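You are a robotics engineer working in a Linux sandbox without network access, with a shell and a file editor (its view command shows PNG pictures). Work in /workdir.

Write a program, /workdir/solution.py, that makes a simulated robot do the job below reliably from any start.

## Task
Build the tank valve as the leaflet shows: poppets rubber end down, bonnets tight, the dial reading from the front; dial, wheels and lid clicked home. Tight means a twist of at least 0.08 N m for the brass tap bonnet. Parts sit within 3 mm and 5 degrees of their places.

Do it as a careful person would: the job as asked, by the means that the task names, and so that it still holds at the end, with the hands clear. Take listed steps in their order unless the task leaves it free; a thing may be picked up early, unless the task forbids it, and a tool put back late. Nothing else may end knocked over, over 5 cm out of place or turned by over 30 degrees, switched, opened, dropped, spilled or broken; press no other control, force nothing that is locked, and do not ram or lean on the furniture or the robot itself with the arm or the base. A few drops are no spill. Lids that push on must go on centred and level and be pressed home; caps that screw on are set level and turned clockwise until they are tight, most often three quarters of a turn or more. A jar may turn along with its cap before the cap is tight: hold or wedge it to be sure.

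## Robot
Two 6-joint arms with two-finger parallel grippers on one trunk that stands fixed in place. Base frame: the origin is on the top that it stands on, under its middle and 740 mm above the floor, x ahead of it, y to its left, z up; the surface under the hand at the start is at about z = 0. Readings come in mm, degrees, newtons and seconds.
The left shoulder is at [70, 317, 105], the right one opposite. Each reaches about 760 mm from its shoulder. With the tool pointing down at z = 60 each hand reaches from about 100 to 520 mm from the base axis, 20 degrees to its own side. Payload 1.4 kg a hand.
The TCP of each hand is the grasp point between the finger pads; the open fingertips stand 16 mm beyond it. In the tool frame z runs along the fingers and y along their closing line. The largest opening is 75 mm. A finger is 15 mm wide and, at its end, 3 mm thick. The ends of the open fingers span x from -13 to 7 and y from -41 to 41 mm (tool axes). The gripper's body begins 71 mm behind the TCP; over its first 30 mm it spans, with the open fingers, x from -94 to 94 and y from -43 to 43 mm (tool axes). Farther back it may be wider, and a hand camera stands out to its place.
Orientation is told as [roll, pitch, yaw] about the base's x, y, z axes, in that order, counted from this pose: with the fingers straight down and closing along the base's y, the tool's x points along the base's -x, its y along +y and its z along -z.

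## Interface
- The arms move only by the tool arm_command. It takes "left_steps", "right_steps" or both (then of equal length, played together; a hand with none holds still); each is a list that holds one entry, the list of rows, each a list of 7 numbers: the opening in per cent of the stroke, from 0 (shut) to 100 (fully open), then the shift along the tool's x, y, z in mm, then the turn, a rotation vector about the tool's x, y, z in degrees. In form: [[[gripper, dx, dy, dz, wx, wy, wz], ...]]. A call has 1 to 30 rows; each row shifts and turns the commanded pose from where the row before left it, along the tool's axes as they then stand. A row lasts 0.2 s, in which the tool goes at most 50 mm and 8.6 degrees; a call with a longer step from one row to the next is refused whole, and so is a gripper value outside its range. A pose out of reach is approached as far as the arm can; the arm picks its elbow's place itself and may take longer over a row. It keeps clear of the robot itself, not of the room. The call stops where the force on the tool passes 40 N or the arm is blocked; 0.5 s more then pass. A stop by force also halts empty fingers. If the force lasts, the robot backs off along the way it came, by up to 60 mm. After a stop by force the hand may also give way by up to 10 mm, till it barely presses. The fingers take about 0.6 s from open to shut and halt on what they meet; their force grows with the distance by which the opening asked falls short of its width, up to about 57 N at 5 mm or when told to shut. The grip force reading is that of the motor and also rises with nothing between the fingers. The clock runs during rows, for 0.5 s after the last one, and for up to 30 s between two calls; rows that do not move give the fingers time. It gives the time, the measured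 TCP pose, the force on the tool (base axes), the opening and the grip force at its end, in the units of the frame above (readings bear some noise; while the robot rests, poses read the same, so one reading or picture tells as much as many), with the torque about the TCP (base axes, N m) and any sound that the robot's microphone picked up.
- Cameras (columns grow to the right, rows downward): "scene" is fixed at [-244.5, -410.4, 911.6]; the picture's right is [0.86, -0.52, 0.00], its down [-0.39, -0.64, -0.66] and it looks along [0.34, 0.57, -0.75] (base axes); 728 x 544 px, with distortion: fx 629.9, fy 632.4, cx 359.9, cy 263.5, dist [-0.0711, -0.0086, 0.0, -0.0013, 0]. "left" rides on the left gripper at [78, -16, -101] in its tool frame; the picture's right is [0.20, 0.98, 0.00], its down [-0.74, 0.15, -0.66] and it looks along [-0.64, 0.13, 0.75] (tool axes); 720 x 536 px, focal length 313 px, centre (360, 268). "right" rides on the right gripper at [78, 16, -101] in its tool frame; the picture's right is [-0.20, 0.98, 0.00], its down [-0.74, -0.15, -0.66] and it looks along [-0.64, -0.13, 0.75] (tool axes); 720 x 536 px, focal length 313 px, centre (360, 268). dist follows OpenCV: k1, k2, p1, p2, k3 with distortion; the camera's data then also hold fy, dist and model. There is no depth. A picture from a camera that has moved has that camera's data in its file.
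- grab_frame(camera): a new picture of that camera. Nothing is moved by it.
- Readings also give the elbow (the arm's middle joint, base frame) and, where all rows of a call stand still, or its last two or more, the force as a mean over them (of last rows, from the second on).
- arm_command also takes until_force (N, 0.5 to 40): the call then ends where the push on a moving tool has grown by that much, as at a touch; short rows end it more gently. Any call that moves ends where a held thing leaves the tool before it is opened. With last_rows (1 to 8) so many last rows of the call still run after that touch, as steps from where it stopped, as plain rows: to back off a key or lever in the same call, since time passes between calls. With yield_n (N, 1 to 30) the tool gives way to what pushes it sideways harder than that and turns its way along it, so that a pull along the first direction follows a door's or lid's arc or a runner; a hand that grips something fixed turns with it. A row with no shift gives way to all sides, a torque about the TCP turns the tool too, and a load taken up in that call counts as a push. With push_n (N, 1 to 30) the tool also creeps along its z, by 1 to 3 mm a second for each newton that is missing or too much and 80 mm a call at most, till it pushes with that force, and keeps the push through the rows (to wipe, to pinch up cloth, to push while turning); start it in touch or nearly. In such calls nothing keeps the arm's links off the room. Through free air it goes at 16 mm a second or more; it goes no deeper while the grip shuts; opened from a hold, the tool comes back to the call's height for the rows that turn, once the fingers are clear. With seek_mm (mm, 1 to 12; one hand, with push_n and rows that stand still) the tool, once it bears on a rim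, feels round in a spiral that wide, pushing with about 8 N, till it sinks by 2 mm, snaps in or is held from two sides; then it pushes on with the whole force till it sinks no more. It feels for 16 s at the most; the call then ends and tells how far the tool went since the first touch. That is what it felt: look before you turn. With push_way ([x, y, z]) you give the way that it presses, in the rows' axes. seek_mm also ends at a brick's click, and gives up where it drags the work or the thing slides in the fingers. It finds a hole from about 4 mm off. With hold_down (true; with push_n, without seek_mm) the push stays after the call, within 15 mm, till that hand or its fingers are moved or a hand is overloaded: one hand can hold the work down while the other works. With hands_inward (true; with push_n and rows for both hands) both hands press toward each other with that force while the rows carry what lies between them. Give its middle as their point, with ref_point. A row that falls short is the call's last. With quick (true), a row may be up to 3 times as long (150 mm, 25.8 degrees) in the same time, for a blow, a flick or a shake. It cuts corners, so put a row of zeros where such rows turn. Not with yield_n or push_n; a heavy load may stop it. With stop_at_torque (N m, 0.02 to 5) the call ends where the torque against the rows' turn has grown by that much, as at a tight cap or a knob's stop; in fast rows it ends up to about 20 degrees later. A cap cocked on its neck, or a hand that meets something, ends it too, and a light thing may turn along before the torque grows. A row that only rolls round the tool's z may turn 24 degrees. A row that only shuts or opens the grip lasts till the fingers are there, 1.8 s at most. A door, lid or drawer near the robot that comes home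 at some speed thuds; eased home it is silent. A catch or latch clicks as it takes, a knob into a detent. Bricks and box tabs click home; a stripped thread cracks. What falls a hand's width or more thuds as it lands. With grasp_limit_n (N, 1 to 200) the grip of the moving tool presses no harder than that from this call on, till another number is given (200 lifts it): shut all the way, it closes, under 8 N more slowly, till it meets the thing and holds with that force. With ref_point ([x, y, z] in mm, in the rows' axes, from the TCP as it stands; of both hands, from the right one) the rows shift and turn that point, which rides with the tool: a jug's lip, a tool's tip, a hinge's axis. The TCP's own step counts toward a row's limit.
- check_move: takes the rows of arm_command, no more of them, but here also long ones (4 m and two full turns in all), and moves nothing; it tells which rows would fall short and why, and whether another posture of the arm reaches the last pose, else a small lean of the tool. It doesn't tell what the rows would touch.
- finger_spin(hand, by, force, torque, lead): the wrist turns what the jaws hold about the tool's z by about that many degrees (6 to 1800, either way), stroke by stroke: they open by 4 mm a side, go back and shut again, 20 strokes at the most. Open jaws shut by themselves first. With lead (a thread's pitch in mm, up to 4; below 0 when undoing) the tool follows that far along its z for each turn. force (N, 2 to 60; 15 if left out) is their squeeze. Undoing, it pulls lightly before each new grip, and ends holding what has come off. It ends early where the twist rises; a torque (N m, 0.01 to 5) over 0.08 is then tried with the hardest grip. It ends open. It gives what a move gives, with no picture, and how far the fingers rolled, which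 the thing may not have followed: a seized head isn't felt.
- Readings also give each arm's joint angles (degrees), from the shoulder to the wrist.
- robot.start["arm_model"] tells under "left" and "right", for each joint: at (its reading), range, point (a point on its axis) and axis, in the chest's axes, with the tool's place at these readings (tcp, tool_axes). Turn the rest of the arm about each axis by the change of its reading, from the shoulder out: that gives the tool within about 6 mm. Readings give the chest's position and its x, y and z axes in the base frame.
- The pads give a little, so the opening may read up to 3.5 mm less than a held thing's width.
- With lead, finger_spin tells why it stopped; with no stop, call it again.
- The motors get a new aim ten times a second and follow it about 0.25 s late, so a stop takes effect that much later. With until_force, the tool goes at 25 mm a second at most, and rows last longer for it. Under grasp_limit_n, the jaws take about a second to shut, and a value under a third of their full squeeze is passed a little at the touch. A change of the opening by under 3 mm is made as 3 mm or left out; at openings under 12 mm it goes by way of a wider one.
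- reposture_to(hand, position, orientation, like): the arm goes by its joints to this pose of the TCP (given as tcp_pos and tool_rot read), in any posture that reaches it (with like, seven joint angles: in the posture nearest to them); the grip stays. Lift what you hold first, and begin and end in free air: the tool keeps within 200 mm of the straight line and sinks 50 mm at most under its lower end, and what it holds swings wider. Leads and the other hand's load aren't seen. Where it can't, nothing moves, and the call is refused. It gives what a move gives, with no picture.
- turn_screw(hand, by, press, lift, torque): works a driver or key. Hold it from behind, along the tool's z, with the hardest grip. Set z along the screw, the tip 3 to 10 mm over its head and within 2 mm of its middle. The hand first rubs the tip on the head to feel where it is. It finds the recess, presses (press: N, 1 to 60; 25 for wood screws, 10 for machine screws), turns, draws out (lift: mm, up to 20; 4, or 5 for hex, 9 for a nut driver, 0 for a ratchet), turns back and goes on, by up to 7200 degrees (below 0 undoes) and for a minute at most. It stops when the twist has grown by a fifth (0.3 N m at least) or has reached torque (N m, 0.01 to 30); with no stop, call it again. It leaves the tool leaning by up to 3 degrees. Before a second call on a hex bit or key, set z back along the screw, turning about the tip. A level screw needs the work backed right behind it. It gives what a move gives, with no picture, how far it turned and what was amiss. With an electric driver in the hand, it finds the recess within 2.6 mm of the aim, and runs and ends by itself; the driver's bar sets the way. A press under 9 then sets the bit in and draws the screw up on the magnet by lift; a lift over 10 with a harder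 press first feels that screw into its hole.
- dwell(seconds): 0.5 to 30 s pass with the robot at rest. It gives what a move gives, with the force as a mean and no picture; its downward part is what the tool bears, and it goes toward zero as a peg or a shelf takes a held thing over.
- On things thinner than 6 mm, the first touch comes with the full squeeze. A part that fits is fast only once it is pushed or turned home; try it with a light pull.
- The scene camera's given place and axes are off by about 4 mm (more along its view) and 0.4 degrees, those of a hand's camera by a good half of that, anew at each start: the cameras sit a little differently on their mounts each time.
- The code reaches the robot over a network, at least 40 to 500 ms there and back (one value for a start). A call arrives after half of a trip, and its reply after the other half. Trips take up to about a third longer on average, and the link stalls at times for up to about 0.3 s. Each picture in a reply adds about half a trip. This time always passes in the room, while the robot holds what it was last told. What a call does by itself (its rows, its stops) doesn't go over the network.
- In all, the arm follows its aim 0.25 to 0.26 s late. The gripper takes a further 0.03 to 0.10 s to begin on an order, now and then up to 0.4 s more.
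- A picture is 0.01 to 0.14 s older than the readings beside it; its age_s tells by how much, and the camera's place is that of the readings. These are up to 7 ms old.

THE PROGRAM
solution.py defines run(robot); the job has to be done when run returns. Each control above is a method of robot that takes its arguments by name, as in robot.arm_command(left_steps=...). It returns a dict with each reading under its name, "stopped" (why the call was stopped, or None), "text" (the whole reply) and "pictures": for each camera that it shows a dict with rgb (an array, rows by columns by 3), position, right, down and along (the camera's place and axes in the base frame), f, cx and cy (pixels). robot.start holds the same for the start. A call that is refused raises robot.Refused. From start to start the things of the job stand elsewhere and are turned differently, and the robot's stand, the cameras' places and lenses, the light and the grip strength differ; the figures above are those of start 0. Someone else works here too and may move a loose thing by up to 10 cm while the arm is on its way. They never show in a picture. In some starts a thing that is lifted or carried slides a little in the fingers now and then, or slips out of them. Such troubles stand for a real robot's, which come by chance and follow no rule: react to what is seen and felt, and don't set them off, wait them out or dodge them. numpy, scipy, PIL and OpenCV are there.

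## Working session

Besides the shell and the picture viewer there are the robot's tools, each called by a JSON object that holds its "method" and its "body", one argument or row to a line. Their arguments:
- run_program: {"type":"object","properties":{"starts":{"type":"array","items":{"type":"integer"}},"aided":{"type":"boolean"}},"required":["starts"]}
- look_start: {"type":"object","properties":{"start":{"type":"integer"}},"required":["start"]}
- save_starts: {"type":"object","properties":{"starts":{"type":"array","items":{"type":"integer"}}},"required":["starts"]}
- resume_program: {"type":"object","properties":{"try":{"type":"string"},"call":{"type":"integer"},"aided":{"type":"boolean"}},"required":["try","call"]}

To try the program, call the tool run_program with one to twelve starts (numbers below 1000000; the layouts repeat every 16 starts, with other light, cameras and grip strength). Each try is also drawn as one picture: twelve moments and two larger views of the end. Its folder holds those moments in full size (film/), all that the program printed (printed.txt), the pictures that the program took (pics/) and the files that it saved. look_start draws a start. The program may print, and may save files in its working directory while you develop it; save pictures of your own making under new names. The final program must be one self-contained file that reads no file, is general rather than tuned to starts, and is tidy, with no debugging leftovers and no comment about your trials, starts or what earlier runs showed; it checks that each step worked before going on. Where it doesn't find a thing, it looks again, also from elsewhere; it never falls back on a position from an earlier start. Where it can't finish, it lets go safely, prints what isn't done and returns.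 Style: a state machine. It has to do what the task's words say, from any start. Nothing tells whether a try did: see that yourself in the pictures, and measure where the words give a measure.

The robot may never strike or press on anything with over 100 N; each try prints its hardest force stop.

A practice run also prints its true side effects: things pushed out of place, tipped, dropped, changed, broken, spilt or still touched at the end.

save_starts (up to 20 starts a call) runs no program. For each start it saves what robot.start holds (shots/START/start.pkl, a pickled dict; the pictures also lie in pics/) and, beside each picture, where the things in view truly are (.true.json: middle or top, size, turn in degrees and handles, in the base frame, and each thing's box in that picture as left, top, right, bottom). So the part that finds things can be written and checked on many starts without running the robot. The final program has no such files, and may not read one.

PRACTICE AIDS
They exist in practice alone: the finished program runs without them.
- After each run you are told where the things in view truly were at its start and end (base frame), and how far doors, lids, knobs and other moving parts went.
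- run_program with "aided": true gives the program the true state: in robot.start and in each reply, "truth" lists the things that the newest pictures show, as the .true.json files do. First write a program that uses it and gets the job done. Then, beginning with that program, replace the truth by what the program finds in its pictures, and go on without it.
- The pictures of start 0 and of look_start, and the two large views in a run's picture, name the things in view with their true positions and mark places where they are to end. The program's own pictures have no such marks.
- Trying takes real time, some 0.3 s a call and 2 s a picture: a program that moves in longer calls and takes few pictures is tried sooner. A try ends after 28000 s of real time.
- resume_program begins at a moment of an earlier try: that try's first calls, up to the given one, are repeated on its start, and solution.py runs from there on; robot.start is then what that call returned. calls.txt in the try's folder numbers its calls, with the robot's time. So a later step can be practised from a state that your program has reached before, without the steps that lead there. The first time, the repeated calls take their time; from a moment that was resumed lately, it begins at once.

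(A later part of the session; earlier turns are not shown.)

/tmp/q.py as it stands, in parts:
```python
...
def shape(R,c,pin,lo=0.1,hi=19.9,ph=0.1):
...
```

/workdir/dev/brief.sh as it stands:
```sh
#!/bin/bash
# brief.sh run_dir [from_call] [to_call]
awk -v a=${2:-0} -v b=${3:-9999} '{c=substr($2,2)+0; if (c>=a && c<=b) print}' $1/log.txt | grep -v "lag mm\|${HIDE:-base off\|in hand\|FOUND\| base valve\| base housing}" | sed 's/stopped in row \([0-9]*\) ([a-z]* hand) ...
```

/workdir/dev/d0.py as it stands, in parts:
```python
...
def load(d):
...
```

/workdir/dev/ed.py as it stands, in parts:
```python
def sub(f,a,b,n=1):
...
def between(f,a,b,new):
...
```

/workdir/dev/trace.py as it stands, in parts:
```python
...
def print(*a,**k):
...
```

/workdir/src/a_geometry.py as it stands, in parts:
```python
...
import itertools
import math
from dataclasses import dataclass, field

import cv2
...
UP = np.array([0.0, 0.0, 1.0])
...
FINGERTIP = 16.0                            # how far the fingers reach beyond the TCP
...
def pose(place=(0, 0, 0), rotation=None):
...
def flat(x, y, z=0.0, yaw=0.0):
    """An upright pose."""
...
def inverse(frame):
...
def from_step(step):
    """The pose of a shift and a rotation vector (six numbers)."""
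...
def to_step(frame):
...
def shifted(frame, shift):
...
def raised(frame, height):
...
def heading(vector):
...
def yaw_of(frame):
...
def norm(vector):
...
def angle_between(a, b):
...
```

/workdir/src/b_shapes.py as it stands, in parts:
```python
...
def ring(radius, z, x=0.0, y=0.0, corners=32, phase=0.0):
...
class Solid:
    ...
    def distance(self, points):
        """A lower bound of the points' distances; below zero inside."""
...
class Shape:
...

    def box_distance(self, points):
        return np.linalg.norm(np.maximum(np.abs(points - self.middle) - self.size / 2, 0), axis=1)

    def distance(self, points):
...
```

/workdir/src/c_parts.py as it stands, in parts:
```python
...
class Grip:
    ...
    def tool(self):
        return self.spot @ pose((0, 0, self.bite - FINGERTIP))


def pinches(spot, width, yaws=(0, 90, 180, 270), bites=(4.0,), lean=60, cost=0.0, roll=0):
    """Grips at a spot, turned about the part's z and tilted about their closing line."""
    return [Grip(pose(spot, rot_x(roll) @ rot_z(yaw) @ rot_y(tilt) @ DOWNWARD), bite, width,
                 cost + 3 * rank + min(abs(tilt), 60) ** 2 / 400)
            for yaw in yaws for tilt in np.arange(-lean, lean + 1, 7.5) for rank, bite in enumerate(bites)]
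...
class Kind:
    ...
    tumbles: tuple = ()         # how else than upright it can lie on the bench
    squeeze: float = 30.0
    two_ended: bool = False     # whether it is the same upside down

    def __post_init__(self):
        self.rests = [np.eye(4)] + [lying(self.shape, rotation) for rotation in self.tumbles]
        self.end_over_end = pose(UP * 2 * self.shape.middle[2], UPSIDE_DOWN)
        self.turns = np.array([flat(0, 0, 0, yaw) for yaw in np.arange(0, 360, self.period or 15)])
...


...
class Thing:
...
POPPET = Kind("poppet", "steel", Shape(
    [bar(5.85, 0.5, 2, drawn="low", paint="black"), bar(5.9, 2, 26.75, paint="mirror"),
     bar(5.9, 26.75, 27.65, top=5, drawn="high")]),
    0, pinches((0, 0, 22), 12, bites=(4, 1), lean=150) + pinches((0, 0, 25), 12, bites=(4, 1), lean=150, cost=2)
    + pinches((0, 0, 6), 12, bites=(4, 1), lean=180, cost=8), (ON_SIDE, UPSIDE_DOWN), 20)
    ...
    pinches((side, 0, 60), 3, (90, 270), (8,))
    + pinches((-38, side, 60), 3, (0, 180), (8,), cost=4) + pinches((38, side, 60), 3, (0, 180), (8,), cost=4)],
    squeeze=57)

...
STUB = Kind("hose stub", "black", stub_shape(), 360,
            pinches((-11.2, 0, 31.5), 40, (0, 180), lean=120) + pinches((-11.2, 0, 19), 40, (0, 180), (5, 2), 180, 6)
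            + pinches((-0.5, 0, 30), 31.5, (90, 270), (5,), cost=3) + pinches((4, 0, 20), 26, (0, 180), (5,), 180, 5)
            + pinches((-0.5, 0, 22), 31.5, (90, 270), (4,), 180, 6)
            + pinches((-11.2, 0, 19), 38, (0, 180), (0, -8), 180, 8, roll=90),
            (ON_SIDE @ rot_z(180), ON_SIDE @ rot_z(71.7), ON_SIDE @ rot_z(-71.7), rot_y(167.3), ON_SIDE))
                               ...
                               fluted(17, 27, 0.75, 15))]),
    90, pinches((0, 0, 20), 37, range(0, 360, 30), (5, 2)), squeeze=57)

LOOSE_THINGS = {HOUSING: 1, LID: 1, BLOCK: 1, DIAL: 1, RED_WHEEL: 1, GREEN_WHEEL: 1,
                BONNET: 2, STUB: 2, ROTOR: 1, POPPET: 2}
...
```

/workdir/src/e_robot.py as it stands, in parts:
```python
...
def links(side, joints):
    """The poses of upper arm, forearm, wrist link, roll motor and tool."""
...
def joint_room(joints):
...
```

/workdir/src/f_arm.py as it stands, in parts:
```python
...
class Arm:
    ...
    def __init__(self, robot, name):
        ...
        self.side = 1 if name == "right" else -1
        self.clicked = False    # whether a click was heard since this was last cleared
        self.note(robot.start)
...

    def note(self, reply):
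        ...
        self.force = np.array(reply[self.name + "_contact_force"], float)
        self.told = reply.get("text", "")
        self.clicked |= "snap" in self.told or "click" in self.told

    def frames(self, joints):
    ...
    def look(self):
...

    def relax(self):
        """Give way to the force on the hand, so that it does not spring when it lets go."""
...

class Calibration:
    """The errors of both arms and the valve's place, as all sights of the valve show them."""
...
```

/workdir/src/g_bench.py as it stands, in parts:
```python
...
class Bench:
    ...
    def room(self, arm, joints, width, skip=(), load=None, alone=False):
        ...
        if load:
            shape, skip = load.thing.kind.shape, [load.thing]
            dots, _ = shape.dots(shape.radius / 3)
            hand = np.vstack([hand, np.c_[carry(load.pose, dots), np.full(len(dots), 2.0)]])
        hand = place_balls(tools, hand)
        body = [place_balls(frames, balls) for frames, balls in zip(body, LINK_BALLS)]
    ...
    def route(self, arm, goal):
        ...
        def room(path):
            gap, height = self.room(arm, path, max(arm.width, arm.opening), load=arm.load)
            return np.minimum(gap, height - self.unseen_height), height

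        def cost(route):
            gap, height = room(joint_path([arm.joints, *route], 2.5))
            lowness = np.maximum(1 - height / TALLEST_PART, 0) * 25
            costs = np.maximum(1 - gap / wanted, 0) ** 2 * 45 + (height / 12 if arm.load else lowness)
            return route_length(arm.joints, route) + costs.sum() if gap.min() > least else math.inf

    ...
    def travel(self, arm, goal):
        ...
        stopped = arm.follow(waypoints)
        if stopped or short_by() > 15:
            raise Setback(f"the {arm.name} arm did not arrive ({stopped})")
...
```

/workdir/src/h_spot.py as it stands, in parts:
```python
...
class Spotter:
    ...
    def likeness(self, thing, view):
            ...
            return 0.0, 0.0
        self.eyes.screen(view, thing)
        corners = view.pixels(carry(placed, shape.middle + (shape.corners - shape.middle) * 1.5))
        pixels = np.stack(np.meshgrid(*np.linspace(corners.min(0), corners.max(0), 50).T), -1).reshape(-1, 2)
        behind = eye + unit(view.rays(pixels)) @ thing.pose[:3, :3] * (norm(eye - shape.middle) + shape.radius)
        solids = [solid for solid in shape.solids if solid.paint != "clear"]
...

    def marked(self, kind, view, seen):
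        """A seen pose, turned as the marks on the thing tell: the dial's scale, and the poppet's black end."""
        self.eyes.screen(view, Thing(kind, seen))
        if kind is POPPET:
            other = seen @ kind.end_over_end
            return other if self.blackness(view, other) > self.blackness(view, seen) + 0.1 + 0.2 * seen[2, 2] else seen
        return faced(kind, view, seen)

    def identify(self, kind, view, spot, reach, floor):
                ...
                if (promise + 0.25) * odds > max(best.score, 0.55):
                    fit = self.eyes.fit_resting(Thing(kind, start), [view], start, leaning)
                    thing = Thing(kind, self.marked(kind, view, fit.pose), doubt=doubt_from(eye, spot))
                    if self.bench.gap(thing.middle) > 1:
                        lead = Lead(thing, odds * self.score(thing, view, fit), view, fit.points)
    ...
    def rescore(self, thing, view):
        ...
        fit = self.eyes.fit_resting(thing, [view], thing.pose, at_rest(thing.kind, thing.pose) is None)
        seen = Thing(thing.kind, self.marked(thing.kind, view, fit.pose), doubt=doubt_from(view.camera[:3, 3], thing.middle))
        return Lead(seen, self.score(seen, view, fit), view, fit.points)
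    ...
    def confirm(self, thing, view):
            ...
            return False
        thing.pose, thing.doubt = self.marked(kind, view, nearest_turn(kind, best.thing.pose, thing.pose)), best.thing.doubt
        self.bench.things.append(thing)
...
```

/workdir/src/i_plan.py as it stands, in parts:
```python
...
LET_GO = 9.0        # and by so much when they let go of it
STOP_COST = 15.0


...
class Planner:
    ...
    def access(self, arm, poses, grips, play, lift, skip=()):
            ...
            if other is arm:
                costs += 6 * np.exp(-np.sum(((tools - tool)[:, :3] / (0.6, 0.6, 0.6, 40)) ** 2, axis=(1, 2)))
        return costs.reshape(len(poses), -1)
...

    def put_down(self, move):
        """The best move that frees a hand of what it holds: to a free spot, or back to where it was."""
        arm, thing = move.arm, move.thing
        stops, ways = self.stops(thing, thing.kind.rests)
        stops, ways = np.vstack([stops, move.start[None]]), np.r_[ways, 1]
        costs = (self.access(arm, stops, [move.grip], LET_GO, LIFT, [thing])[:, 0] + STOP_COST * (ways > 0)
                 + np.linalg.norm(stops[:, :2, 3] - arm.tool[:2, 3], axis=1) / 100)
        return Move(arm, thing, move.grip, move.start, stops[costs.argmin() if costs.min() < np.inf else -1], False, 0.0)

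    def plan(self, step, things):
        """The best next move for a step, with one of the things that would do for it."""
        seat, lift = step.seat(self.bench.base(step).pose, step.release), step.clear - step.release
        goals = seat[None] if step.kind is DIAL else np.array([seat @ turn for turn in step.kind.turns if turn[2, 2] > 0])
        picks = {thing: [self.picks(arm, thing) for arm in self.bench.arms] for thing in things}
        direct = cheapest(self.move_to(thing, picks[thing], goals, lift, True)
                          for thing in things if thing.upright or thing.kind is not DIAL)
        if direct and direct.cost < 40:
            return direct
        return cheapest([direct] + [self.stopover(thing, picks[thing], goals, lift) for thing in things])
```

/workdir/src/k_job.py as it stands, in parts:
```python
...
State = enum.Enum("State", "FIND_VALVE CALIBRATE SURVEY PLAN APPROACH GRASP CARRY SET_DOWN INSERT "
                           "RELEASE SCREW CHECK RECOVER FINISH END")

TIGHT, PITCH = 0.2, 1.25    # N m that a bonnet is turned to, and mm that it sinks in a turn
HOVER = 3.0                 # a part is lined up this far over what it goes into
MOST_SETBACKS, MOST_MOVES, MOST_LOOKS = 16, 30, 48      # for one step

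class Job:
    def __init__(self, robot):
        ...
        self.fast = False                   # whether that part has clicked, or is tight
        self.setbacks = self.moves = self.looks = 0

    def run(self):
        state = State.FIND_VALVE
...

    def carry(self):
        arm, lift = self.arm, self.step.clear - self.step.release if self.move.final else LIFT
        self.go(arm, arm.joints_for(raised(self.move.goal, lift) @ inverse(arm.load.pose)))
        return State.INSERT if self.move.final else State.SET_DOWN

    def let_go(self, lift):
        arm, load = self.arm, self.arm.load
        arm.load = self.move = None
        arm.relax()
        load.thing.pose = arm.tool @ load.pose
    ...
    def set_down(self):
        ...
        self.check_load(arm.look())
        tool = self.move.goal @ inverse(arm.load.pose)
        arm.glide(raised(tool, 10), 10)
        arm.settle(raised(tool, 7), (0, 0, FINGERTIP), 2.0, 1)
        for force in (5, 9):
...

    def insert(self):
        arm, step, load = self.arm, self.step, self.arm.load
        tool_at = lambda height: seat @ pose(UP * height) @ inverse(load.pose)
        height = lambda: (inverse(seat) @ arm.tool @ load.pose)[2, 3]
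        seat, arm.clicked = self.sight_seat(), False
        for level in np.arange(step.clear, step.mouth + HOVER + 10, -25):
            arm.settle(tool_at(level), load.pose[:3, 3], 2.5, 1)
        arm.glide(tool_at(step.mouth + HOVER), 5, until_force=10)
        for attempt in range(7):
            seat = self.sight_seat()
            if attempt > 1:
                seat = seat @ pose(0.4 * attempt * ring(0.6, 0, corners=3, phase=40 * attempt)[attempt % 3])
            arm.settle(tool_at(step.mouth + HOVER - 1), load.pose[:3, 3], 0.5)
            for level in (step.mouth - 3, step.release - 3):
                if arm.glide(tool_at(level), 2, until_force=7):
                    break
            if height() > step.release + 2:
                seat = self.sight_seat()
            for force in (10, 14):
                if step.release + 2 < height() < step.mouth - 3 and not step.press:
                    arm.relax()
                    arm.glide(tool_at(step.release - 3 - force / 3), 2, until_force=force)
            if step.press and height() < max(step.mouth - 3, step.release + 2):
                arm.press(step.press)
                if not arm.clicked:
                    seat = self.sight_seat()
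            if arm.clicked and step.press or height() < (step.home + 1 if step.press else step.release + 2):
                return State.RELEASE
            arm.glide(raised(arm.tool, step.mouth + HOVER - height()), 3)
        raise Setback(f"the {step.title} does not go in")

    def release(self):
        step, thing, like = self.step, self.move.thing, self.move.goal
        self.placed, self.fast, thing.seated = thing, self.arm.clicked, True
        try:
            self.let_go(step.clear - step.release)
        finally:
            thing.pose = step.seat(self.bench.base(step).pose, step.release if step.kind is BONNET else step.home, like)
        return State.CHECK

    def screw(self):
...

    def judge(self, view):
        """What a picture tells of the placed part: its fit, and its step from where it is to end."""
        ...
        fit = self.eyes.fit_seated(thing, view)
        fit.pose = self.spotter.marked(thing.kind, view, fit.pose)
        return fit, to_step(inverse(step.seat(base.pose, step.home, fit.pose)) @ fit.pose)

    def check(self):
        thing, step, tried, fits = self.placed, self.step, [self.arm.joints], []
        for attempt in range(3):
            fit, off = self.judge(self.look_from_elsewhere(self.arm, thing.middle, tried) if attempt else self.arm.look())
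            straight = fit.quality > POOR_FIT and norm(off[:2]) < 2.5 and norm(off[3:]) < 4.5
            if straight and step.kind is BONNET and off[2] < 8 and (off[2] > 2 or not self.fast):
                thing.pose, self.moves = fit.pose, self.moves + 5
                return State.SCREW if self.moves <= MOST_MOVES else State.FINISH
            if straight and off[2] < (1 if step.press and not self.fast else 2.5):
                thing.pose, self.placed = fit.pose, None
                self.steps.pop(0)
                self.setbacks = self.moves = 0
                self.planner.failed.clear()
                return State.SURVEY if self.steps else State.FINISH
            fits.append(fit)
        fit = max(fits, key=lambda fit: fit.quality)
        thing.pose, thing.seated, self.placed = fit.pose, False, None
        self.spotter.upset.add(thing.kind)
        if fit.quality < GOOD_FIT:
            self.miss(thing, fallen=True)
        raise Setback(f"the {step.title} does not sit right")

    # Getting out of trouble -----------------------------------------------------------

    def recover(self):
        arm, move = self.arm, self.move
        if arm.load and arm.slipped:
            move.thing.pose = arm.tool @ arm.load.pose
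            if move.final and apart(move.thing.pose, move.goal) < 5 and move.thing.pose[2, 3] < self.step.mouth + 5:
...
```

```bash
cd /workdir && n=$(grep -n "MOVE lid" runs/019_start142/log.txt | head -1 | awk '{print substr($3,2)}'); HIDE="base off\|FOUND\| base valve\|in hand" W=170 dev/brief.sh runs/019_start142 $n 999 | tail -n +8 | cut -c1-140; grep -h "heard" runs/01[89]*/log.txt | sed 's/.*heard/heard/; s/ stop.*//' | sort | uniq -c
```

```text
c309 arm r 10 t882 tcp [284.6, -300.2, 430.9] F [0.3, 0.4, 0.5] w 40.2
c310 arm l 21 t887 tcp [487.4, 125.3, 79.6] F [-2.7, -0.3, -0.8] w 59.5
c311 confirm lid True at [481.3 111.9 12.9] tilt 0 yaw -154 doubt 1.0 scores [0.9, 0.9, 0.9, 0.33]
c311 GRASP
c312 arm l 2 t889 tcp [486.2, 121.4, 55.7] F [0.7, 0.1, -0.6] w 59.5
c313 arm l 6 u12 t891 tcp [484.6, 122.6, 29.1] F [-0.2, 0.4, 0.0] w 59.5
c314 arm l 1 t892 tcp [485.7, 122.3, 29.9] F [-0.6, 1.1, -0.3] w 59.5
c315 arm l 3 {'grasp_limit_n': 57} t894 tcp [485.7, 122.3, 30.3] F [1.7, 0.7, 1.5] w 36.5
c316 arm l 5 t896 tcp [486.0, 121.8, 73.1] F [1.6, 1.0, -1.1] w 36.5
c317 load lid q0.94 717 at [481.8 111.4 56.2] tilt 0.3 yaw -153.5
c317 CARRY
c318 arm l 19 t901 tcp [324.8, -183.3, 162.4] F [0.2, -0.6, -0.3] w 36.5
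c318 INSERT
c319 load lid q0.93 718 at [ 314.1 -198.9 144.5] tilt 0.7 yaw -179.9
c319 base housing q0.85 609 at [ 316.3 -202. 78.4] tilt 0.2 yaw 0.1
c319 over seat [ 2.2 -3.1 130.3 -0.8 0.2 -0. ]
c320 arm l 1 t902 tcp [327.0, -185.5, 165.7] F [-0.9, 1.5, -0.9] w 36.5
c321 arm l 3 u10 t904 tcp [327.3, -186.7, 150.9] F [-2.5, 1.2, -1.8] w 36.5
c322 load lid q0.93 718 at [ 316.5 -202.3 133. ] tilt 0.1 yaw 179.8
c322 base housing q0.81 557 at [ 316.4 -201.5 77.7] tilt 0.1 yaw 0.0
c322 over seat [ -0. 0.8 119.6 -0.1 0.1 -0.2]
c323 arm l 1 t905 tcp [326.2, -186.2, 147.1] F [3.6, -3.0, -0.2] w 36.5
c324 arm l 1 t906 tcp [327.9, -185.5, 150.6] F [-1.8, 1.5, -1.4] w 36.5
c325 arm l 1 t907 tcp [327.5, -185.8, 149.7] F [-0.7, 0.7, -1.7] w 36.5
c326 arm l 3 u7 t909 tcp [327.3, -185.6, 142.7] F [0.2, -1.6, -1.4] w 36.5
c327 arm l 2 u7 t910 tcp [326.7, -186.5, 141.5] F [1.5, -0.2, 1.3] w 36.5
c328 arm l 13 u30 t913 tcp [326.5, -189.0, 139.0] F [0.2, 8.3, 19.3] w 36.5
c329 arm l 3 t915 tcp [326.9, -189.0, 140.4] F [0.2, 2.8, 11.2] w 36.5
c330 arm l 2 t916 tcp [327.2, -188.9, 140.9] F [-0.4, 0.9, 8.3] w 36.5
c331 arm l 2 t917 tcp [326.6, -188.9, 141.2] F [-1.5, 0.5, 4.0] w 36.5
c332 load lid q0.93 716 at [ 315.4 -205.3 124.5] tilt 3.9 yaw 179.9
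c332 base housing q0.78 413 at [ 315.7 -201.2 76.2] tilt 0.9 yaw -0.2
c332 over seat [ 0.8 5.3 112.5 3.1 0.1 0. ]
c333 arm l 3 t919 tcp [326.4, -188.0, 141.6] F [-1.1, 1.5, 0.1] w 36.5
c334 load lid q0.93 717 at [ 315.4 -204.1 124.6] tilt 2.7 yaw 179.8
c334 base housing q0.79 442 at [ 315.9 -201.1 76.4] tilt 0.3 yaw 0.0
c334 over seat [ 0.6 3.6 112.5 2.8 0.2 -0.2]
c335 arm l 1 t921 tcp [327.3, -184.4, 142.1] F [-2.4, 1.4, -0.6] w 36.5
c336 arm l 1 t922 tcp [326.9, -184.8, 143.6] F [2.0, -2.7, -0.8] w 36.5
c337 arm l 1 t923 tcp [326.9, -184.0, 146.8] F [1.1, -1.0, -0.4] w 36.5
c338 arm l 1 t924 tcp [326.2, -185.9, 148.5] F [2.9, -2.7, -1.2] w 36.5
c339 arm l 1 t925 tcp [326.8, -185.4, 148.2] F [-0.7, 0.3, -0.4] w 36.5
c340 arm l 3 u7 t926 tcp [327.4, -185.2, 142.0] F [-1.6, 2.1, -1.8] w 36.5
c341 arm l 3 u7 t928 tcp [326.3, -186.1, 141.4] F [-0.8, 0.1, -1.2] w 36.5
c342 arm l 13 u30 t931 tcp [326.2, -188.1, 138.6] F [0.5, 10.0, 20.5] w 36.5
c343 arm l 4 t933 tcp [327.3, -187.7, 140.1] F [0.6, 3.0, 12.1] w 36.5
c344 arm l 2 t934 tcp [326.9, -188.2, 140.6] F [-0.6, 1.4, 6.6] w 36.5
c345 arm l 1 t935 tcp [326.4, -188.0, 141.1] F [0.1, -0.6, 6.6] w 36.5
c346 load lid q0.94 716 at [ 315.1 -204.3 124.4] tilt 3.9 yaw 179.6
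c346 base housing q0.74 390 at [ 315.4 -200.7 76. ] tilt 1.1 yaw -0.1
c346 over seat [ 1. 4.9 112.6 3.2 0.1 -0.3]
c347 arm l 3 t937 tcp [325.9, -186.1, 141.4] F [-1.8, 1.4, 2.0] w 36.5
c348 load lid q0.94 717 at [ 314.8 -202.2 124.3] tilt 2.7 yaw 179.6
c348 base housing q0.69 405 at [ 315.4 -201.5 76.2] tilt 0.3 yaw -0.1
c348 over seat [ 1. 1.3 112.4 2.6 -0.3 -0.3]
c349 arm l 1 t938 tcp [327.6, -184.5, 141.4] F [-1.5, 0.2, -1.2] w 36.5
c350 arm l 1 t939 tcp [326.5, -184.3, 143.8] F [4.5, -2.9, -0.3] w 36.5
c351 arm l 1 t940 tcp [326.7, -183.7, 144.9] F [1.4, -1.8, -0.1] w 36.5
c352 arm l 1 t941 tcp [324.8, -185.8, 147.7] F [0.6, 0.0, -0.8] w 36.5
c353 arm l 1 t942 tcp [324.9, -185.6, 149.1] F [2.5, -1.1, -0.3] w 36.5
c354 arm l 4 u7 t944 tcp [326.1, -185.3, 144.6] F [-0.4, 0.0, -0.3] w 36.5
c355 arm l 4 u7 t946 tcp [325.5, -186.0, 141.1] F [2.3, -0.5, 4.6] w 36.5
c356 arm l 13 u30 t949 tcp [326.7, -184.5, 135.4] F [1.5, 14.4, 24.9] w 36.5
c357 arm l 4 t951 tcp [327.9, -183.2, 138.4] F [2.9, 3.3, 14.7] w 36.5
c358 arm l 3 t952 tcp [327.9, -184.0, 139.5] F [-1.2, 4.4, 9.4] w 36.5
c359 arm l 2 t953 tcp [328.0, -183.6, 139.9] F [2.6, -0.8, 7.3] w 36.5
c360 load lid q0.93 714 at [ 316.7 -199.6 123.1] tilt 3.0 yaw 179.8
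c360 base housing q0.64 328 at [ 315.3 -201.4 78.1] tilt 1.0 yaw -0.3
c360 over seat [ -0.6 -0.9 109.2 2. -0.9 0.1]
c360 RELEASE
c361 arm l 2 t955 tcp [327.9, -183.4, 140.5] F [-0.7, -0.2, 4.2] w 36.5
c362 arm l 3 t956 tcp [327.7, -181.8, 138.3] F [0.4, -0.5, 4.1] w 46.4
c363 arm l 3 t958 tcp [327.1, -180.7, 153.2] F [-2.7, 2.8, -0.4] w 46.4
c363 CHECK
c364 base housing q0.76 234 at [ 315.4 -201.6 77.2] tilt 0.1 yaw -0.5
c364 check lid q0.92 709 at [ 315.7 -200.2 122.4] tilt 0.2 yaw -179.7
c364 off [-0.1 -0.1 0.4 -0.1 -0.1 0.3] likeness fast False
c364 FINISH
c365 arm l 21 t964 tcp [284.1, 297.6, 434.1] F [-0.8, 0.5, 1.1] w 46.4
c365 PRINT The valve is built.
      3 heard: pop
     46 heard: snap
```

```bash
cd /workdir && grep -n "heard: pop" runs/01[89]*/log.txt | cut -c1-220; for r in $(grep -l "heard: pop" runs/01[89]*/log.txt | head -2); do c=$(grep "heard: pop" $r | head -1 | awk '{print substr($2,2)}'); echo $r; HIDE="base off\|FOUND\| base valve\|in hand" W=140 dev/brief.sh $(dirname $r) $((c-4)) $((c+8)); done
```

```text
runs/019_start135/log.txt:1100: 868 c443       arm r 17  t1153 tcp [320.6, -65.4, 179.0] F [-1.1, 12.5, 2.8] w 36.3 heard: pop stops so far: 1, the hardest at 54 N
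runs/019_start135/log.txt:1105: 871 c444       arm r 23  t1156 tcp [270.1, -178.5, 211.1] F [-0.4, 1.5, -2.2] w 36.3 heard: pop stops so far: 2, the hardest at 54 N stopped in row 11 (right hand): the arm was blocked; th
runs/019_start135/log.txt:1109: 875 c445       arm r 28  t1163 tcp [244.8, -358.6, 90.5] F [-3.6, 1.1, 14.4] w 36.3 heard: pop stops so far: 2, the hardest at 54 N
runs/019_start135/log.txt
c439 arm r 6 u12 t1146 tcp [236.8, 183.9, 37.8] F [-2.2, -2.9, -0.1] w 58.8 
c440 arm r 3 {'grasp_limit_n': 57} t1147 tcp [236.6, 184.1, 37.1] F [1.1, 0.7, -1.0] w 36.5 
c441 arm r 5 t1149 tcp [236.7, 182.0, 82.6] F [1.2, 2.5, -0.7] w 36.5 
c442 load lid q0.91 717 at [240.3 177.1 59.7] tilt 0.1 yaw -165.7
c442 CARRY
c443 arm r 17 t1153 tcp [320.6, -65.4, 179.0] F [-1.1, 12.5, 2.8] w 36.3 heard: pop 
c443 PRINT Setback: the right arm did not arrive (None)
c443 RECOVER
c443 CARRY
c444 arm r 23 t1156 tcp [270.1, -178.5, 211.1] F [-0.4, 1.5, -2.2] w 36.3 heard: pop stopped in row 11 (right hand): the arm was blocked; th
c444 PRINT Setback: the right arm did not arrive (stopped in row 11 (right hand): the arm was blocked; the commanded pose is now the measure
c444 RECOVER
c444 CARRY
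c445 arm r 28 t1163 tcp [244.8, -358.6, 90.5] F [-3.6, 1.1, 14.4] w 36.3 heard: pop 
c445 PRINT Setback: the right arm did not arrive (None)
c445 RECOVER
c445 CARRY
c446 arm r 24 t1169 tcp [209.5, -319.9, 199.4] F [-0.3, 0.6, -2.2] w 36.3 
c447 arm r 23 t1174 tcp [197.3, -365.1, 208.5] F [-0.5, 0.4, -1.3] w 36.3 
c448 arm r 23 t1180 tcp [239.5, -388.1, 81.2] F [2.2, 5.0, 16.2] w 36.3 
c448 PRINT Setback: the right arm did not arrive (None)
c448 RECOVER
c448 CARRY
c449 arm r 19 t1184 tcp [196.8, -370.4, 98.1] F [-1.4, -0.9, 0.4] w 36.3 
c450 arm r 19 t1189 tcp [236.0, -353.3, 90.2] F [1.2, -0.6, 0.2] w 36.3 stopped in row 19 (right hand): the force on the tool passed its lim
c450 PRINT Setback: the right arm did not arrive (stopped in row 19 (right hand): the force on the tool passed its limit at 40 N (the readin
c450 RECOVER
c450 CARRY
c451 arm r 17 t1193 tcp [254.6, -382.9, 115.0] F [-0.3, 0.4, -1.7] w 36.3 
```

```bash
cd /workdir
git status >/dev/null 2>&1; cd src && mv e_robot.py c_robot.py && mv c_parts.py d_parts.py && mv d_vision.py e_vision.py && cd .. && cat dev/e.py && python3 dev/e.py <<'E'
# shapes
sub('b_shapes.py','''    def box_distance(self, points):''','''    @functools.cached_property
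    def skin(self):
        """Points all over the box round the shape."""
        counts = np.ceil(self.size / 14).astype(int) + 1
        lattice = np.stack(np.meshgrid(*(np.linspace(-0.5, 0.5, count) for count in counts)), -1).reshape(-1, 3)
        return self.middle + self.size * lattice[np.abs(lattice).max(axis=1) == 0.5]

    def box_distance(self, points):''')
sub('g_bench.py','''            shape, skip = load.thing.kind.shape, [load.thing]
            dots, _ = shape.dots(shape.radius / 3)
            hand = np.vstack([hand, np.c_[carry(load.pose, dots), np.full(len(dots), 2.0)]])
''','''            skin, skip = carry(load.pose, load.thing.kind.shape.skin), [load.thing]
            hand = np.vstack([hand, np.c_[skin, np.ones(len(skin))]])
''')
sub('g_bench.py','''            return np.minimum(gap, height - self.unseen_height), height
''','''            return np.minimum(gap * (0.6 if arm.load else 1.0), height - self.unseen_height), height
''')
sub('g_bench.py','''            gap, height = room(joint_path([arm.joints, *route], 2.5))
            lowness = np.maximum(1 - height / TALLEST_PART, 0) * 25
            costs = np.maximum(1 - gap / wanted, 0) ** 2 * 45 + (height / 12 if arm.load else lowness)
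''','''            gap, height = room(joint_path([arm.joints, *route], 2.0))
            costs = height / 15 if arm.load else 20 * np.maximum(1 - height / TALLEST_PART, 0)
            costs += 35 * np.maximum(1 - gap / wanted, 0) ** 2 + 200 * np.maximum(1 - 3 * gap / wanted, 0)
''')
sub('g_bench.py','''        if stopped or short_by() > 15:''','''        if not stopped and (short_by() > 8 or norm(arm.force) > 6):
            arm.pause()
        if stopped or short_by() > 15:''')
# parts
sub('d_parts.py','''        self.end_over_end = pose(''','''        self.grips = [grip for grip in self.grips if grip.fits(self.shape)]
        self.end_over_end = pose(''')
sub('d_parts.py','''        return self.spot @ pose((0, 0, self.bite - FINGERTIP))
''','''        return self.spot @ pose((0, 0, self.bite - FINGERTIP))

    def fits(self, shape):
        """Whether the fingers get as far as this width before they meet another part of the shape."""
        balls = gripper_balls(1, round(self.width) + 3)
        return (shape.distance(carry(self.tool, balls[:, :3])) > balls[:, 3]).all()
''')
# arm
sub('f_arm.py','''        self.told = reply.get("text", "")
        self.clicked |= "snap" in self.told or "click" in self.told
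''','''        for sound in re.findall(r"\\b(snap|click|pop)s?\\b", reply.get("text", "").partition("heard")[2]):
            self.clicked = sound != "pop"
''')
sub('f_arm.py','''# whether a click was heard since this was last cleared''','''# whether something was heard to click home, and not to pop out again''')
sub('a_geometry.py','import math\n','import math\nimport re\n')
between('f_arm.py','    def relax(self):','class Calibration:','''    def pause(self):
        self.note(self.robot.dwell(seconds=1.5))

    def relax(self):
        """Give way to the force on the hand, so that it does not spring when it lets go."""
        for _ in range(3):
            if norm(self.force) > 6:
                self.glide(shifted(self.tool, self.force / 3), 3)

    def press(self, force):
        """Press straight down, harder and harder up to a force, until there is a click."""
        for push in force * np.array([0.45, 0.75, 1.0]):
            if not self.clicked:
                self.glide(raised(self.tool, -6 - 0.8 * push), 2.5, until_force=push)
                self.relax()

    def seek(self, width):
        """Feel round under the held part for the hole that it has missed."""
        self.send([self.reading] * 3, push_n=9, seek_mm=width, push_way=(-self.tool[2, :3]).round(3).tolist())
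        self.relax()

    def swing(self, axis, angle, sink=0.0, pace=7.5, **options):
        """Turn the hand about the z of a frame, by so many degrees a row."""
        shares = np.linspace(0, 1, math.ceil(abs(angle) / pace + 0.01) + 1)[1:]
        joints = self.joints_for([axis @ flat(0, 0, -sink * share, angle * share) @ inverse(axis) @ self.tool
                                  for share in shares])
        if joint_room(joints).min() <= 0:
            raise Setback(f"the {self.name} arm cannot turn that far")
        return self.send(list(links(self.side, joints)[-1]), **options)


''')
# spotter
sub('h_spot.py','''    def marked(self, kind, view, seen):''','''    def marked(self, thing, view, seen):''')
sub('h_spot.py','''        self.eyes.screen(view, Thing(kind, seen))
        if kind is POPPET:
            other = seen @ kind.end_over_end
''','''        self.eyes.screen(view, thing)
        if thing.kind is POPPET:
            other = seen @ POPPET.end_over_end
''')
sub('h_spot.py','''        return faced(kind, view, seen)''','''        return faced(thing.kind, view, seen)''')
sub('h_spot.py','''                    fit = self.eyes.fit_resting(Thing(kind, start), [view], start, leaning)
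                    thing = Thing(kind, self.marked(kind, view, fit.pose), doubt=doubt_from(eye, spot))
''','''                    thing = Thing(kind, start, doubt=doubt_from(eye, spot))
                    fit = self.eyes.fit_resting(thing, [view], start, leaning)
                    thing.pose = self.marked(thing, view, fit.pose)
''')
sub('h_spot.py','''self.marked(thing.kind, view, fit.pose), doubt=''','''self.marked(thing, view, fit.pose), doubt=''')
sub('h_spot.py','''self.marked(kind, view, nearest_turn(''','''self.marked(thing, view, nearest_turn(''')
sub('k_job.py','''self.spotter.marked(thing.kind, view, fit.pose)''','''self.spotter.marked(thing, view, fit.pose)''')
E
OMP_NUM_THREADS=1 python3 - <<'E'
import sys; sys.path.insert(0,'dev')
import re
from lib import *
for k in LOOSE_THINGS: print(k.name,len(k.grips), sorted({(g.width) for g in k.grips}))
for w in (40,31.5,26,38):
    print(w, sorted({round(angle_between(g.tool[:3,2],-UP)*np.sign(g.tool[0,2]+g.tool[1,2]+1e-9)) for g in STUB.grips if g.width==w}))
E
```

```text
import sys
from ed import *
exec(sys.stdin.read())
housing 120 [3]
lid 360 [37]
drilled block 0 []
dial 880 [36]
red wheel 512 [33]
green wheel 512 [33]
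bonnet 298 [22, 25]
hose stub 633 [26, 31.5, 38, 40]
rotor 164 [20]
poppet 860 [12]
40 [-172, -165, -158, -150, -142, -135, -128, -120, -112, -105, -98, -90, -82, -75, -68, -60, -52, -45, -38, -30, -23, -15, -8, 0, 8, 15, 23, 30, 38, 45, 52, 60, 68, 75, 82, 90, 98, 105, 112, 120, 128, 135, 142, 150, 158, 165, 172, 180]
31.5 [-172, -165, -158, -150, -142, -135, -128, -120, -112, -105, -98, -90, -82, -75, -68, -60, -52, -45, -38, -30, -23, -15, -8, 0, 8, 15, 23, 30, 38, 45, 52, 60, 68, 75, 82, 90, 98, 105, 112, 120, 128, 135, 142, 150, 158, 165, 172, 180]
26 [-172, -165, -158, -150, -142, -135, -128, -120, -112, -105, -98, -90, -82, -75, -68, -60, -52, -45, -38, -30, -23, -15, -8, 0, 8, 172, 180]
38 [-90, 90]
```

```bash
cd /workdir && python3 dev/e.py <<'E'
sub('d_parts.py','''    squeeze: float = 30.0
''','''    squeeze: float = 57.0
''')
sub('d_parts.py','''cost=4) + pinches((38, side, 60), 3, (0, 180), (8,), cost=4)],
    squeeze=57)''','''cost=4) + pinches((38, side, 60), 3, (0, 180), (8,), cost=4)])''')
sub('d_parts.py',''', (5, 2)), squeeze=57)''',''', (5, 2)))''')
sub('i_plan.py','costs += 6 * np.exp','costs += 12 * np.exp')
between('i_plan.py','    def put_down(self, move):','    def plan(self, step, things):','''    def put_down(self, move):
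        """The best move that frees a hand of what it holds: to a free spot, or back to where it was."""
        arm, thing = move.arm, move.thing
        stops, ways = self.stops(thing, thing.kind.rests)
        stops, ways = np.vstack([stops, move.start[None]]), np.r_[ways, 1]
        grips = [move.grip, replace(move.grip, spot=inverse(arm.load.pose) @ arm.load.pinch)]
        costs = (self.access(arm, stops, grips, LET_GO, LIFT, [thing]) + (STOP_COST + 10, 0)
                 + (STOP_COST * (ways > 0) + np.linalg.norm(stops[:, :2, 3] - arm.tool[:2, 3], axis=1) / 100)[:, None])
        stop, grip = np.unravel_index(costs.argmin(), costs.shape) if costs.min() < np.inf else (-1, 0)
        return Move(arm, thing, grips[grip], move.start, stops[stop], False, 0.0)

    def landing(self, move):
        """The tool's pose that sets the held thing down: as level as the hand has room for, if it has slid."""
        arm, held, planned = move.arm, move.arm.load.pose, inverse(move.grip.tool)
        lowest = lambda frame: carry(frame, move.thing.kind.shape.corners)[:, 2].min()
        for share in (1.0, 0.75, 0.5, 0.25, 0.0):
            tool = move.goal @ inverse(planned @ from_step(share * to_step(inverse(planned) @ held)))
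            tool = raised(tool, lowest(move.goal) - lowest(tool @ held))
            joints = arm.joints_for([tool, raised(tool, LIFT)])
            if joint_room(joints).min() > 2 and np.min(self.bench.room(arm, joints, arm.width, [move.thing])) > 0:
                return tool
        return raised(move.goal @ move.grip.tool, max(0.0, lowest(move.goal) - lowest(move.goal @ move.grip.tool @ held)))

    def handle(self, thing, seat, grips, play, sweeps):
        """The best move that has a hand at a part in its place, and turns it by one of the sweeps."""
        moves = []
        for arm, sweep in itertools.product(self.bench.arms, sweeps):
            poses = np.array([seat @ flat(0, 0, 0, yaw) for yaw in np.linspace(0, sweep, round(abs(sweep) / 15) + 1)])
            costs = self.access(arm, poses, grips, play, HAND_LIFT, [thing]).max(axis=0) + [4 * grip.cost for grip in grips]
            moves.append(Move(arm, thing, grips[costs.argmin()], seat, seat @ flat(0, 0, 0, sweep), True,
                              costs.min() + 10 * sweeps.index(sweep)))
        return cheapest(moves)

''')
sub('i_plan.py','''STOP_COST = 15.0
''','''HAND_LIFT = 25.0    # an empty hand comes down on a part in its place from this far above
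STOP_COST = 15.0
''')
sub('a_geometry.py','import dataclass, field','import dataclass, field, replace')

sub('k_job.py','''"RELEASE SCREW CHECK RECOVER FINISH END")''','''"RELEASE CHECK SCREW PRESS ALIGN RECOVER FINISH END")''')
sub('k_job.py','''MOST_SETBACKS, MOST_MOVES, MOST_LOOKS = 16, 30, 48      # for one step''','''MOST_SETBACKS, MOST_MOVES, MOST_LOOKS = 24, 40, 48      # for one step
MOST_TOUCHES = 4            # tries at making a placed part fast and true''')
sub('k_job.py','''        self.setbacks = self.moves = self.looks = 0

''','''        self.setbacks = self.moves = self.looks = self.touches = 0

''')
between('k_job.py','    def carry(self):','    def let_go(self, lift):','''    def carry(self):
        arm, move = self.arm, self.move
        if move.final:
            self.go(arm, arm.joints_for(raised(move.goal, self.step.clear - self.step.release) @ inverse(arm.load.pose)))
            return State.INSERT
        self.go(arm, arm.joints_for(raised(self.planner.landing(move), LIFT)))
        return State.SET_DOWN

''')
sub('k_job.py','''        tool = self.move.goal @ inverse(arm.load.pose)
        arm.glide(raised(tool, 10), 10)
''','''        tool = self.planner.landing(self.move)
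        arm.glide(raised(tool, 10), 5, until_force=12)
''')
between('k_job.py','    def insert(self):','    def judge(self, view):','''    def insert(self):
        arm, step, load = self.arm, self.step, self.arm.load
        tool_at = lambda height: seat @ pose(UP * height) @ inverse(load.pose)
        height = lambda: (inverse(seat) @ arm.tool @ load.pose)[2, 3]
        seat, arm.clicked = self.sight_seat(), False
        entered = max(step.mouth - 3, step.release + 1)
        for level in np.arange(step.clear, step.mouth + HOVER + 10, -25):
            arm.settle(tool_at(level), load.pose[:3, 3], 2.5, 1)
        arm.glide(tool_at(step.mouth + HOVER), 5, until_force=10)
        for attempt in range(5):
            seat = self.sight_seat()
            if attempt > 1:
                seat = seat @ pose(ring(0.3 * attempt, 0, corners=3, phase=heading(inverse(seat) @ arm.tool[:, 0]))[attempt % 3])
            arm.settle(tool_at(step.mouth + HOVER - 1), load.pose[:3, 3], 0.5)
            arm.glide(tool_at(entered - 2), 2, until_force=7)
            seat = self.sight_seat()
            if height() > entered:
                arm.seek(3)
                seat = self.sight_seat()
            for force in (7, 10, 14):
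                if step.release + 2 < height() < entered:
                    arm.glide(tool_at(step.release - force / 2.5), 2, until_force=force)
                    arm.relax()
            if step.press and height() < entered:
                arm.press(step.press)
            if not arm.clicked and height() > step.release + 1:
                seat = self.sight_seat()
            if arm.clicked and step.press or height() < step.release + 2 * (not step.press):
                return State.RELEASE
            arm.glide(raised(arm.tool, step.mouth + HOVER - height()), 3)
        raise Setback(f"the {step.title} does not go in")

    def release(self):
        step, thing, like = self.step, self.move.thing, self.move.goal
        self.placed, self.touches, thing.seated = thing, 0, True
        try:
            self.let_go(step.clear - step.release)
        finally:
            self.fast = bool(step.press) and self.arm.clicked
            thing.pose = step.seat(self.bench.base(step).pose, step.release if step.kind is BONNET else step.home, like)
        return State.CHECK

    # Making it fast -------------------------------------------------------------------

    def reach_placed(self, grips, play, sweeps=(0,)):
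        """Bring a hand over the placed part. Returns the part's axis as it is seen from there."""
        thing, step, base = self.placed, self.step, self.bench.base(self.step)
        seat = step.seat(base.pose, (step.release + step.home) / 2, thing.pose)
        self.touches += 1
        self.move = move = self.planner.handle(thing, seat, grips, play, sweeps)
        if move is None:
            raise Setback(f"no hand gets at the {step.title}")
        move.arm.opening = move.grip.width + play
        self.go(move.arm, move.arm.joints_for(raised(seat @ move.grip.tool, HAND_LIFT)))
        return self.see_base(move.arm.look()) @ inverse(base.pose) @ seat

    def take_placed(self, tool, squeeze):
        """Bring the open fingers to a pose round the placed part, and close them."""
        arm, width = self.arm, self.move.grip.width
        if arm.short_of(tool) > 4:
            arm.glide(tool, 5, until_force=12)
        if arm.short_of(tool) < 8:
            arm.settle(tool, (0, 0, FINGERTIP), 1.0, 3)
        if arm.short_of(tool) > 4:
            raise Setback(f"the fingers met something beside the {self.step.title}")
        arm.set_fingers(0, grasp_limit_n=squeeze)
        if abs(arm.width - width) > 4.5:
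            raise Setback(f"the fingers did not close on the {self.step.title}")

    def leave_placed(self):
        self.arm.rise(HAND_LIFT)
        self.move = None
        return State.CHECK

    def screw(self):
        axis = self.reach_placed([grip for grip in BONNET.grips if grip.width < 23], 12, (-120, -60))
        arm, move = self.arm, self.move
        first, stroke = axis @ move.grip.tool, yaw_of(inverse(move.start) @ move.goal)
        turned = lambda: -yaw_of(inverse(axis) @ first @ inverse(arm.tool) @ axis)
        snug = False
        for _ in range(round(MOST_TURNS * 360 / abs(stroke))):
            self.take_placed(first, BONNET.squeeze if snug else 20)
            if snug:
                self.fast = bool(arm.swing(axis, -45, 0, 2.5, stop_at_torque=TIGHT)) and turned() > -30
                snug = False
            else:
                snug = bool(arm.swing(axis, stroke, PITCH * abs(stroke) / 360, stop_at_torque=TIGHT / 2))
            arm.set_fingers(move.grip.width + 12)
            if self.fast:
                break
            back = -turned()
            if snug:
                first = axis @ flat(0, 0, 0, -(back % 60) + 60 * (back % 60 > 45)) @ inverse(axis) @ first
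            arm.swing(axis, -turned())
        return self.leave_placed()

    def press(self):
        top = self.placed.kind.shape.size[2]
        axis = self.reach_placed(pinches((0, 0, top), 0, range(0, 360, 30), (0,)), 0)
        arm, tool = self.arm, axis @ self.move.grip.tool
        arm.clicked = False
        arm.settle(raised(tool, 6), (0, 0, FINGERTIP), 1.0)
        arm.glide(raised(tool, -4), 2, until_force=7)
        arm.press(self.step.press + 5)
        self.fast = arm.clicked
        return self.leave_placed()

    def align(self):
        error = yaw_of(inverse(self.bench.valve.pose) @ self.placed.pose)
        axis = self.reach_placed([grip for grip in DIAL.grips if grip.cost < 3], 10, (-error,))
        self.take_placed(axis @ self.move.grip.tool, DIAL.squeeze)
        self.arm.swing(axis, -error, 0, 2.5, stop_at_torque=0.4)
        self.arm.set_fingers(self.move.grip.width + 10)
        return self.leave_placed()

''')
between('k_job.py','    def check(self):','    # Getting out of trouble','''    def check(self):
        thing, step, tried, fits = self.placed, self.step, [self.arm.joints], []
        for attempt in range(3):
            fit, off = self.judge(self.look_from_elsewhere(self.arm, thing.middle, tried) if attempt else self.arm.look())
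            fits.append(fit)
            tilt = angle_between(fit.pose[:3, 2], UP)
            if fit.quality < POOR_FIT or norm(off[:2]) > 2.5 or tilt > 4.5 or off[2] > 8:
                continue
            loose = (step.press or step.kind is BONNET) and (off[2] > 2 or not self.fast)
            if self.touches < MOST_TOUCHES and (loose or step.kind is DIAL and abs(off[5]) > 2):
                thing.pose = fit.pose
                return State.ALIGN if not loose else State.PRESS if step.press else State.SCREW
            if off[2] < (1 if loose else 2.5) and abs(off[5]) < 5:
                if loose:
                    print(f"The {step.title} is in its place, but was not felt to get fast.")
                thing.pose, self.placed = fit.pose, None
                self.steps.pop(0)
                self.setbacks = self.moves = 0
                self.planner.failed.clear()
                return State.SURVEY if self.steps else State.FINISH
        fit = max(fits, key=lambda fit: fit.quality)
        thing.pose, thing.seated, self.placed = fit.pose, False, None
        self.spotter.upset.add(thing.kind)
        if fit.quality < GOOD_FIT:
            self.miss(thing, fallen=True)
        raise Setback(f"the {step.title} does not sit right")

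''')
sub('k_job.py','''TIGHT, PITCH = 0.2, 1.25    # N m that a bonnet is turned to, and mm that it sinks in a turn
''','''TIGHT, PITCH = 0.2, 1.25    # N m that a bonnet is turned to, and mm that it sinks in a turn
MOST_TURNS = 6
''')
E
```

```text
(no output)
```

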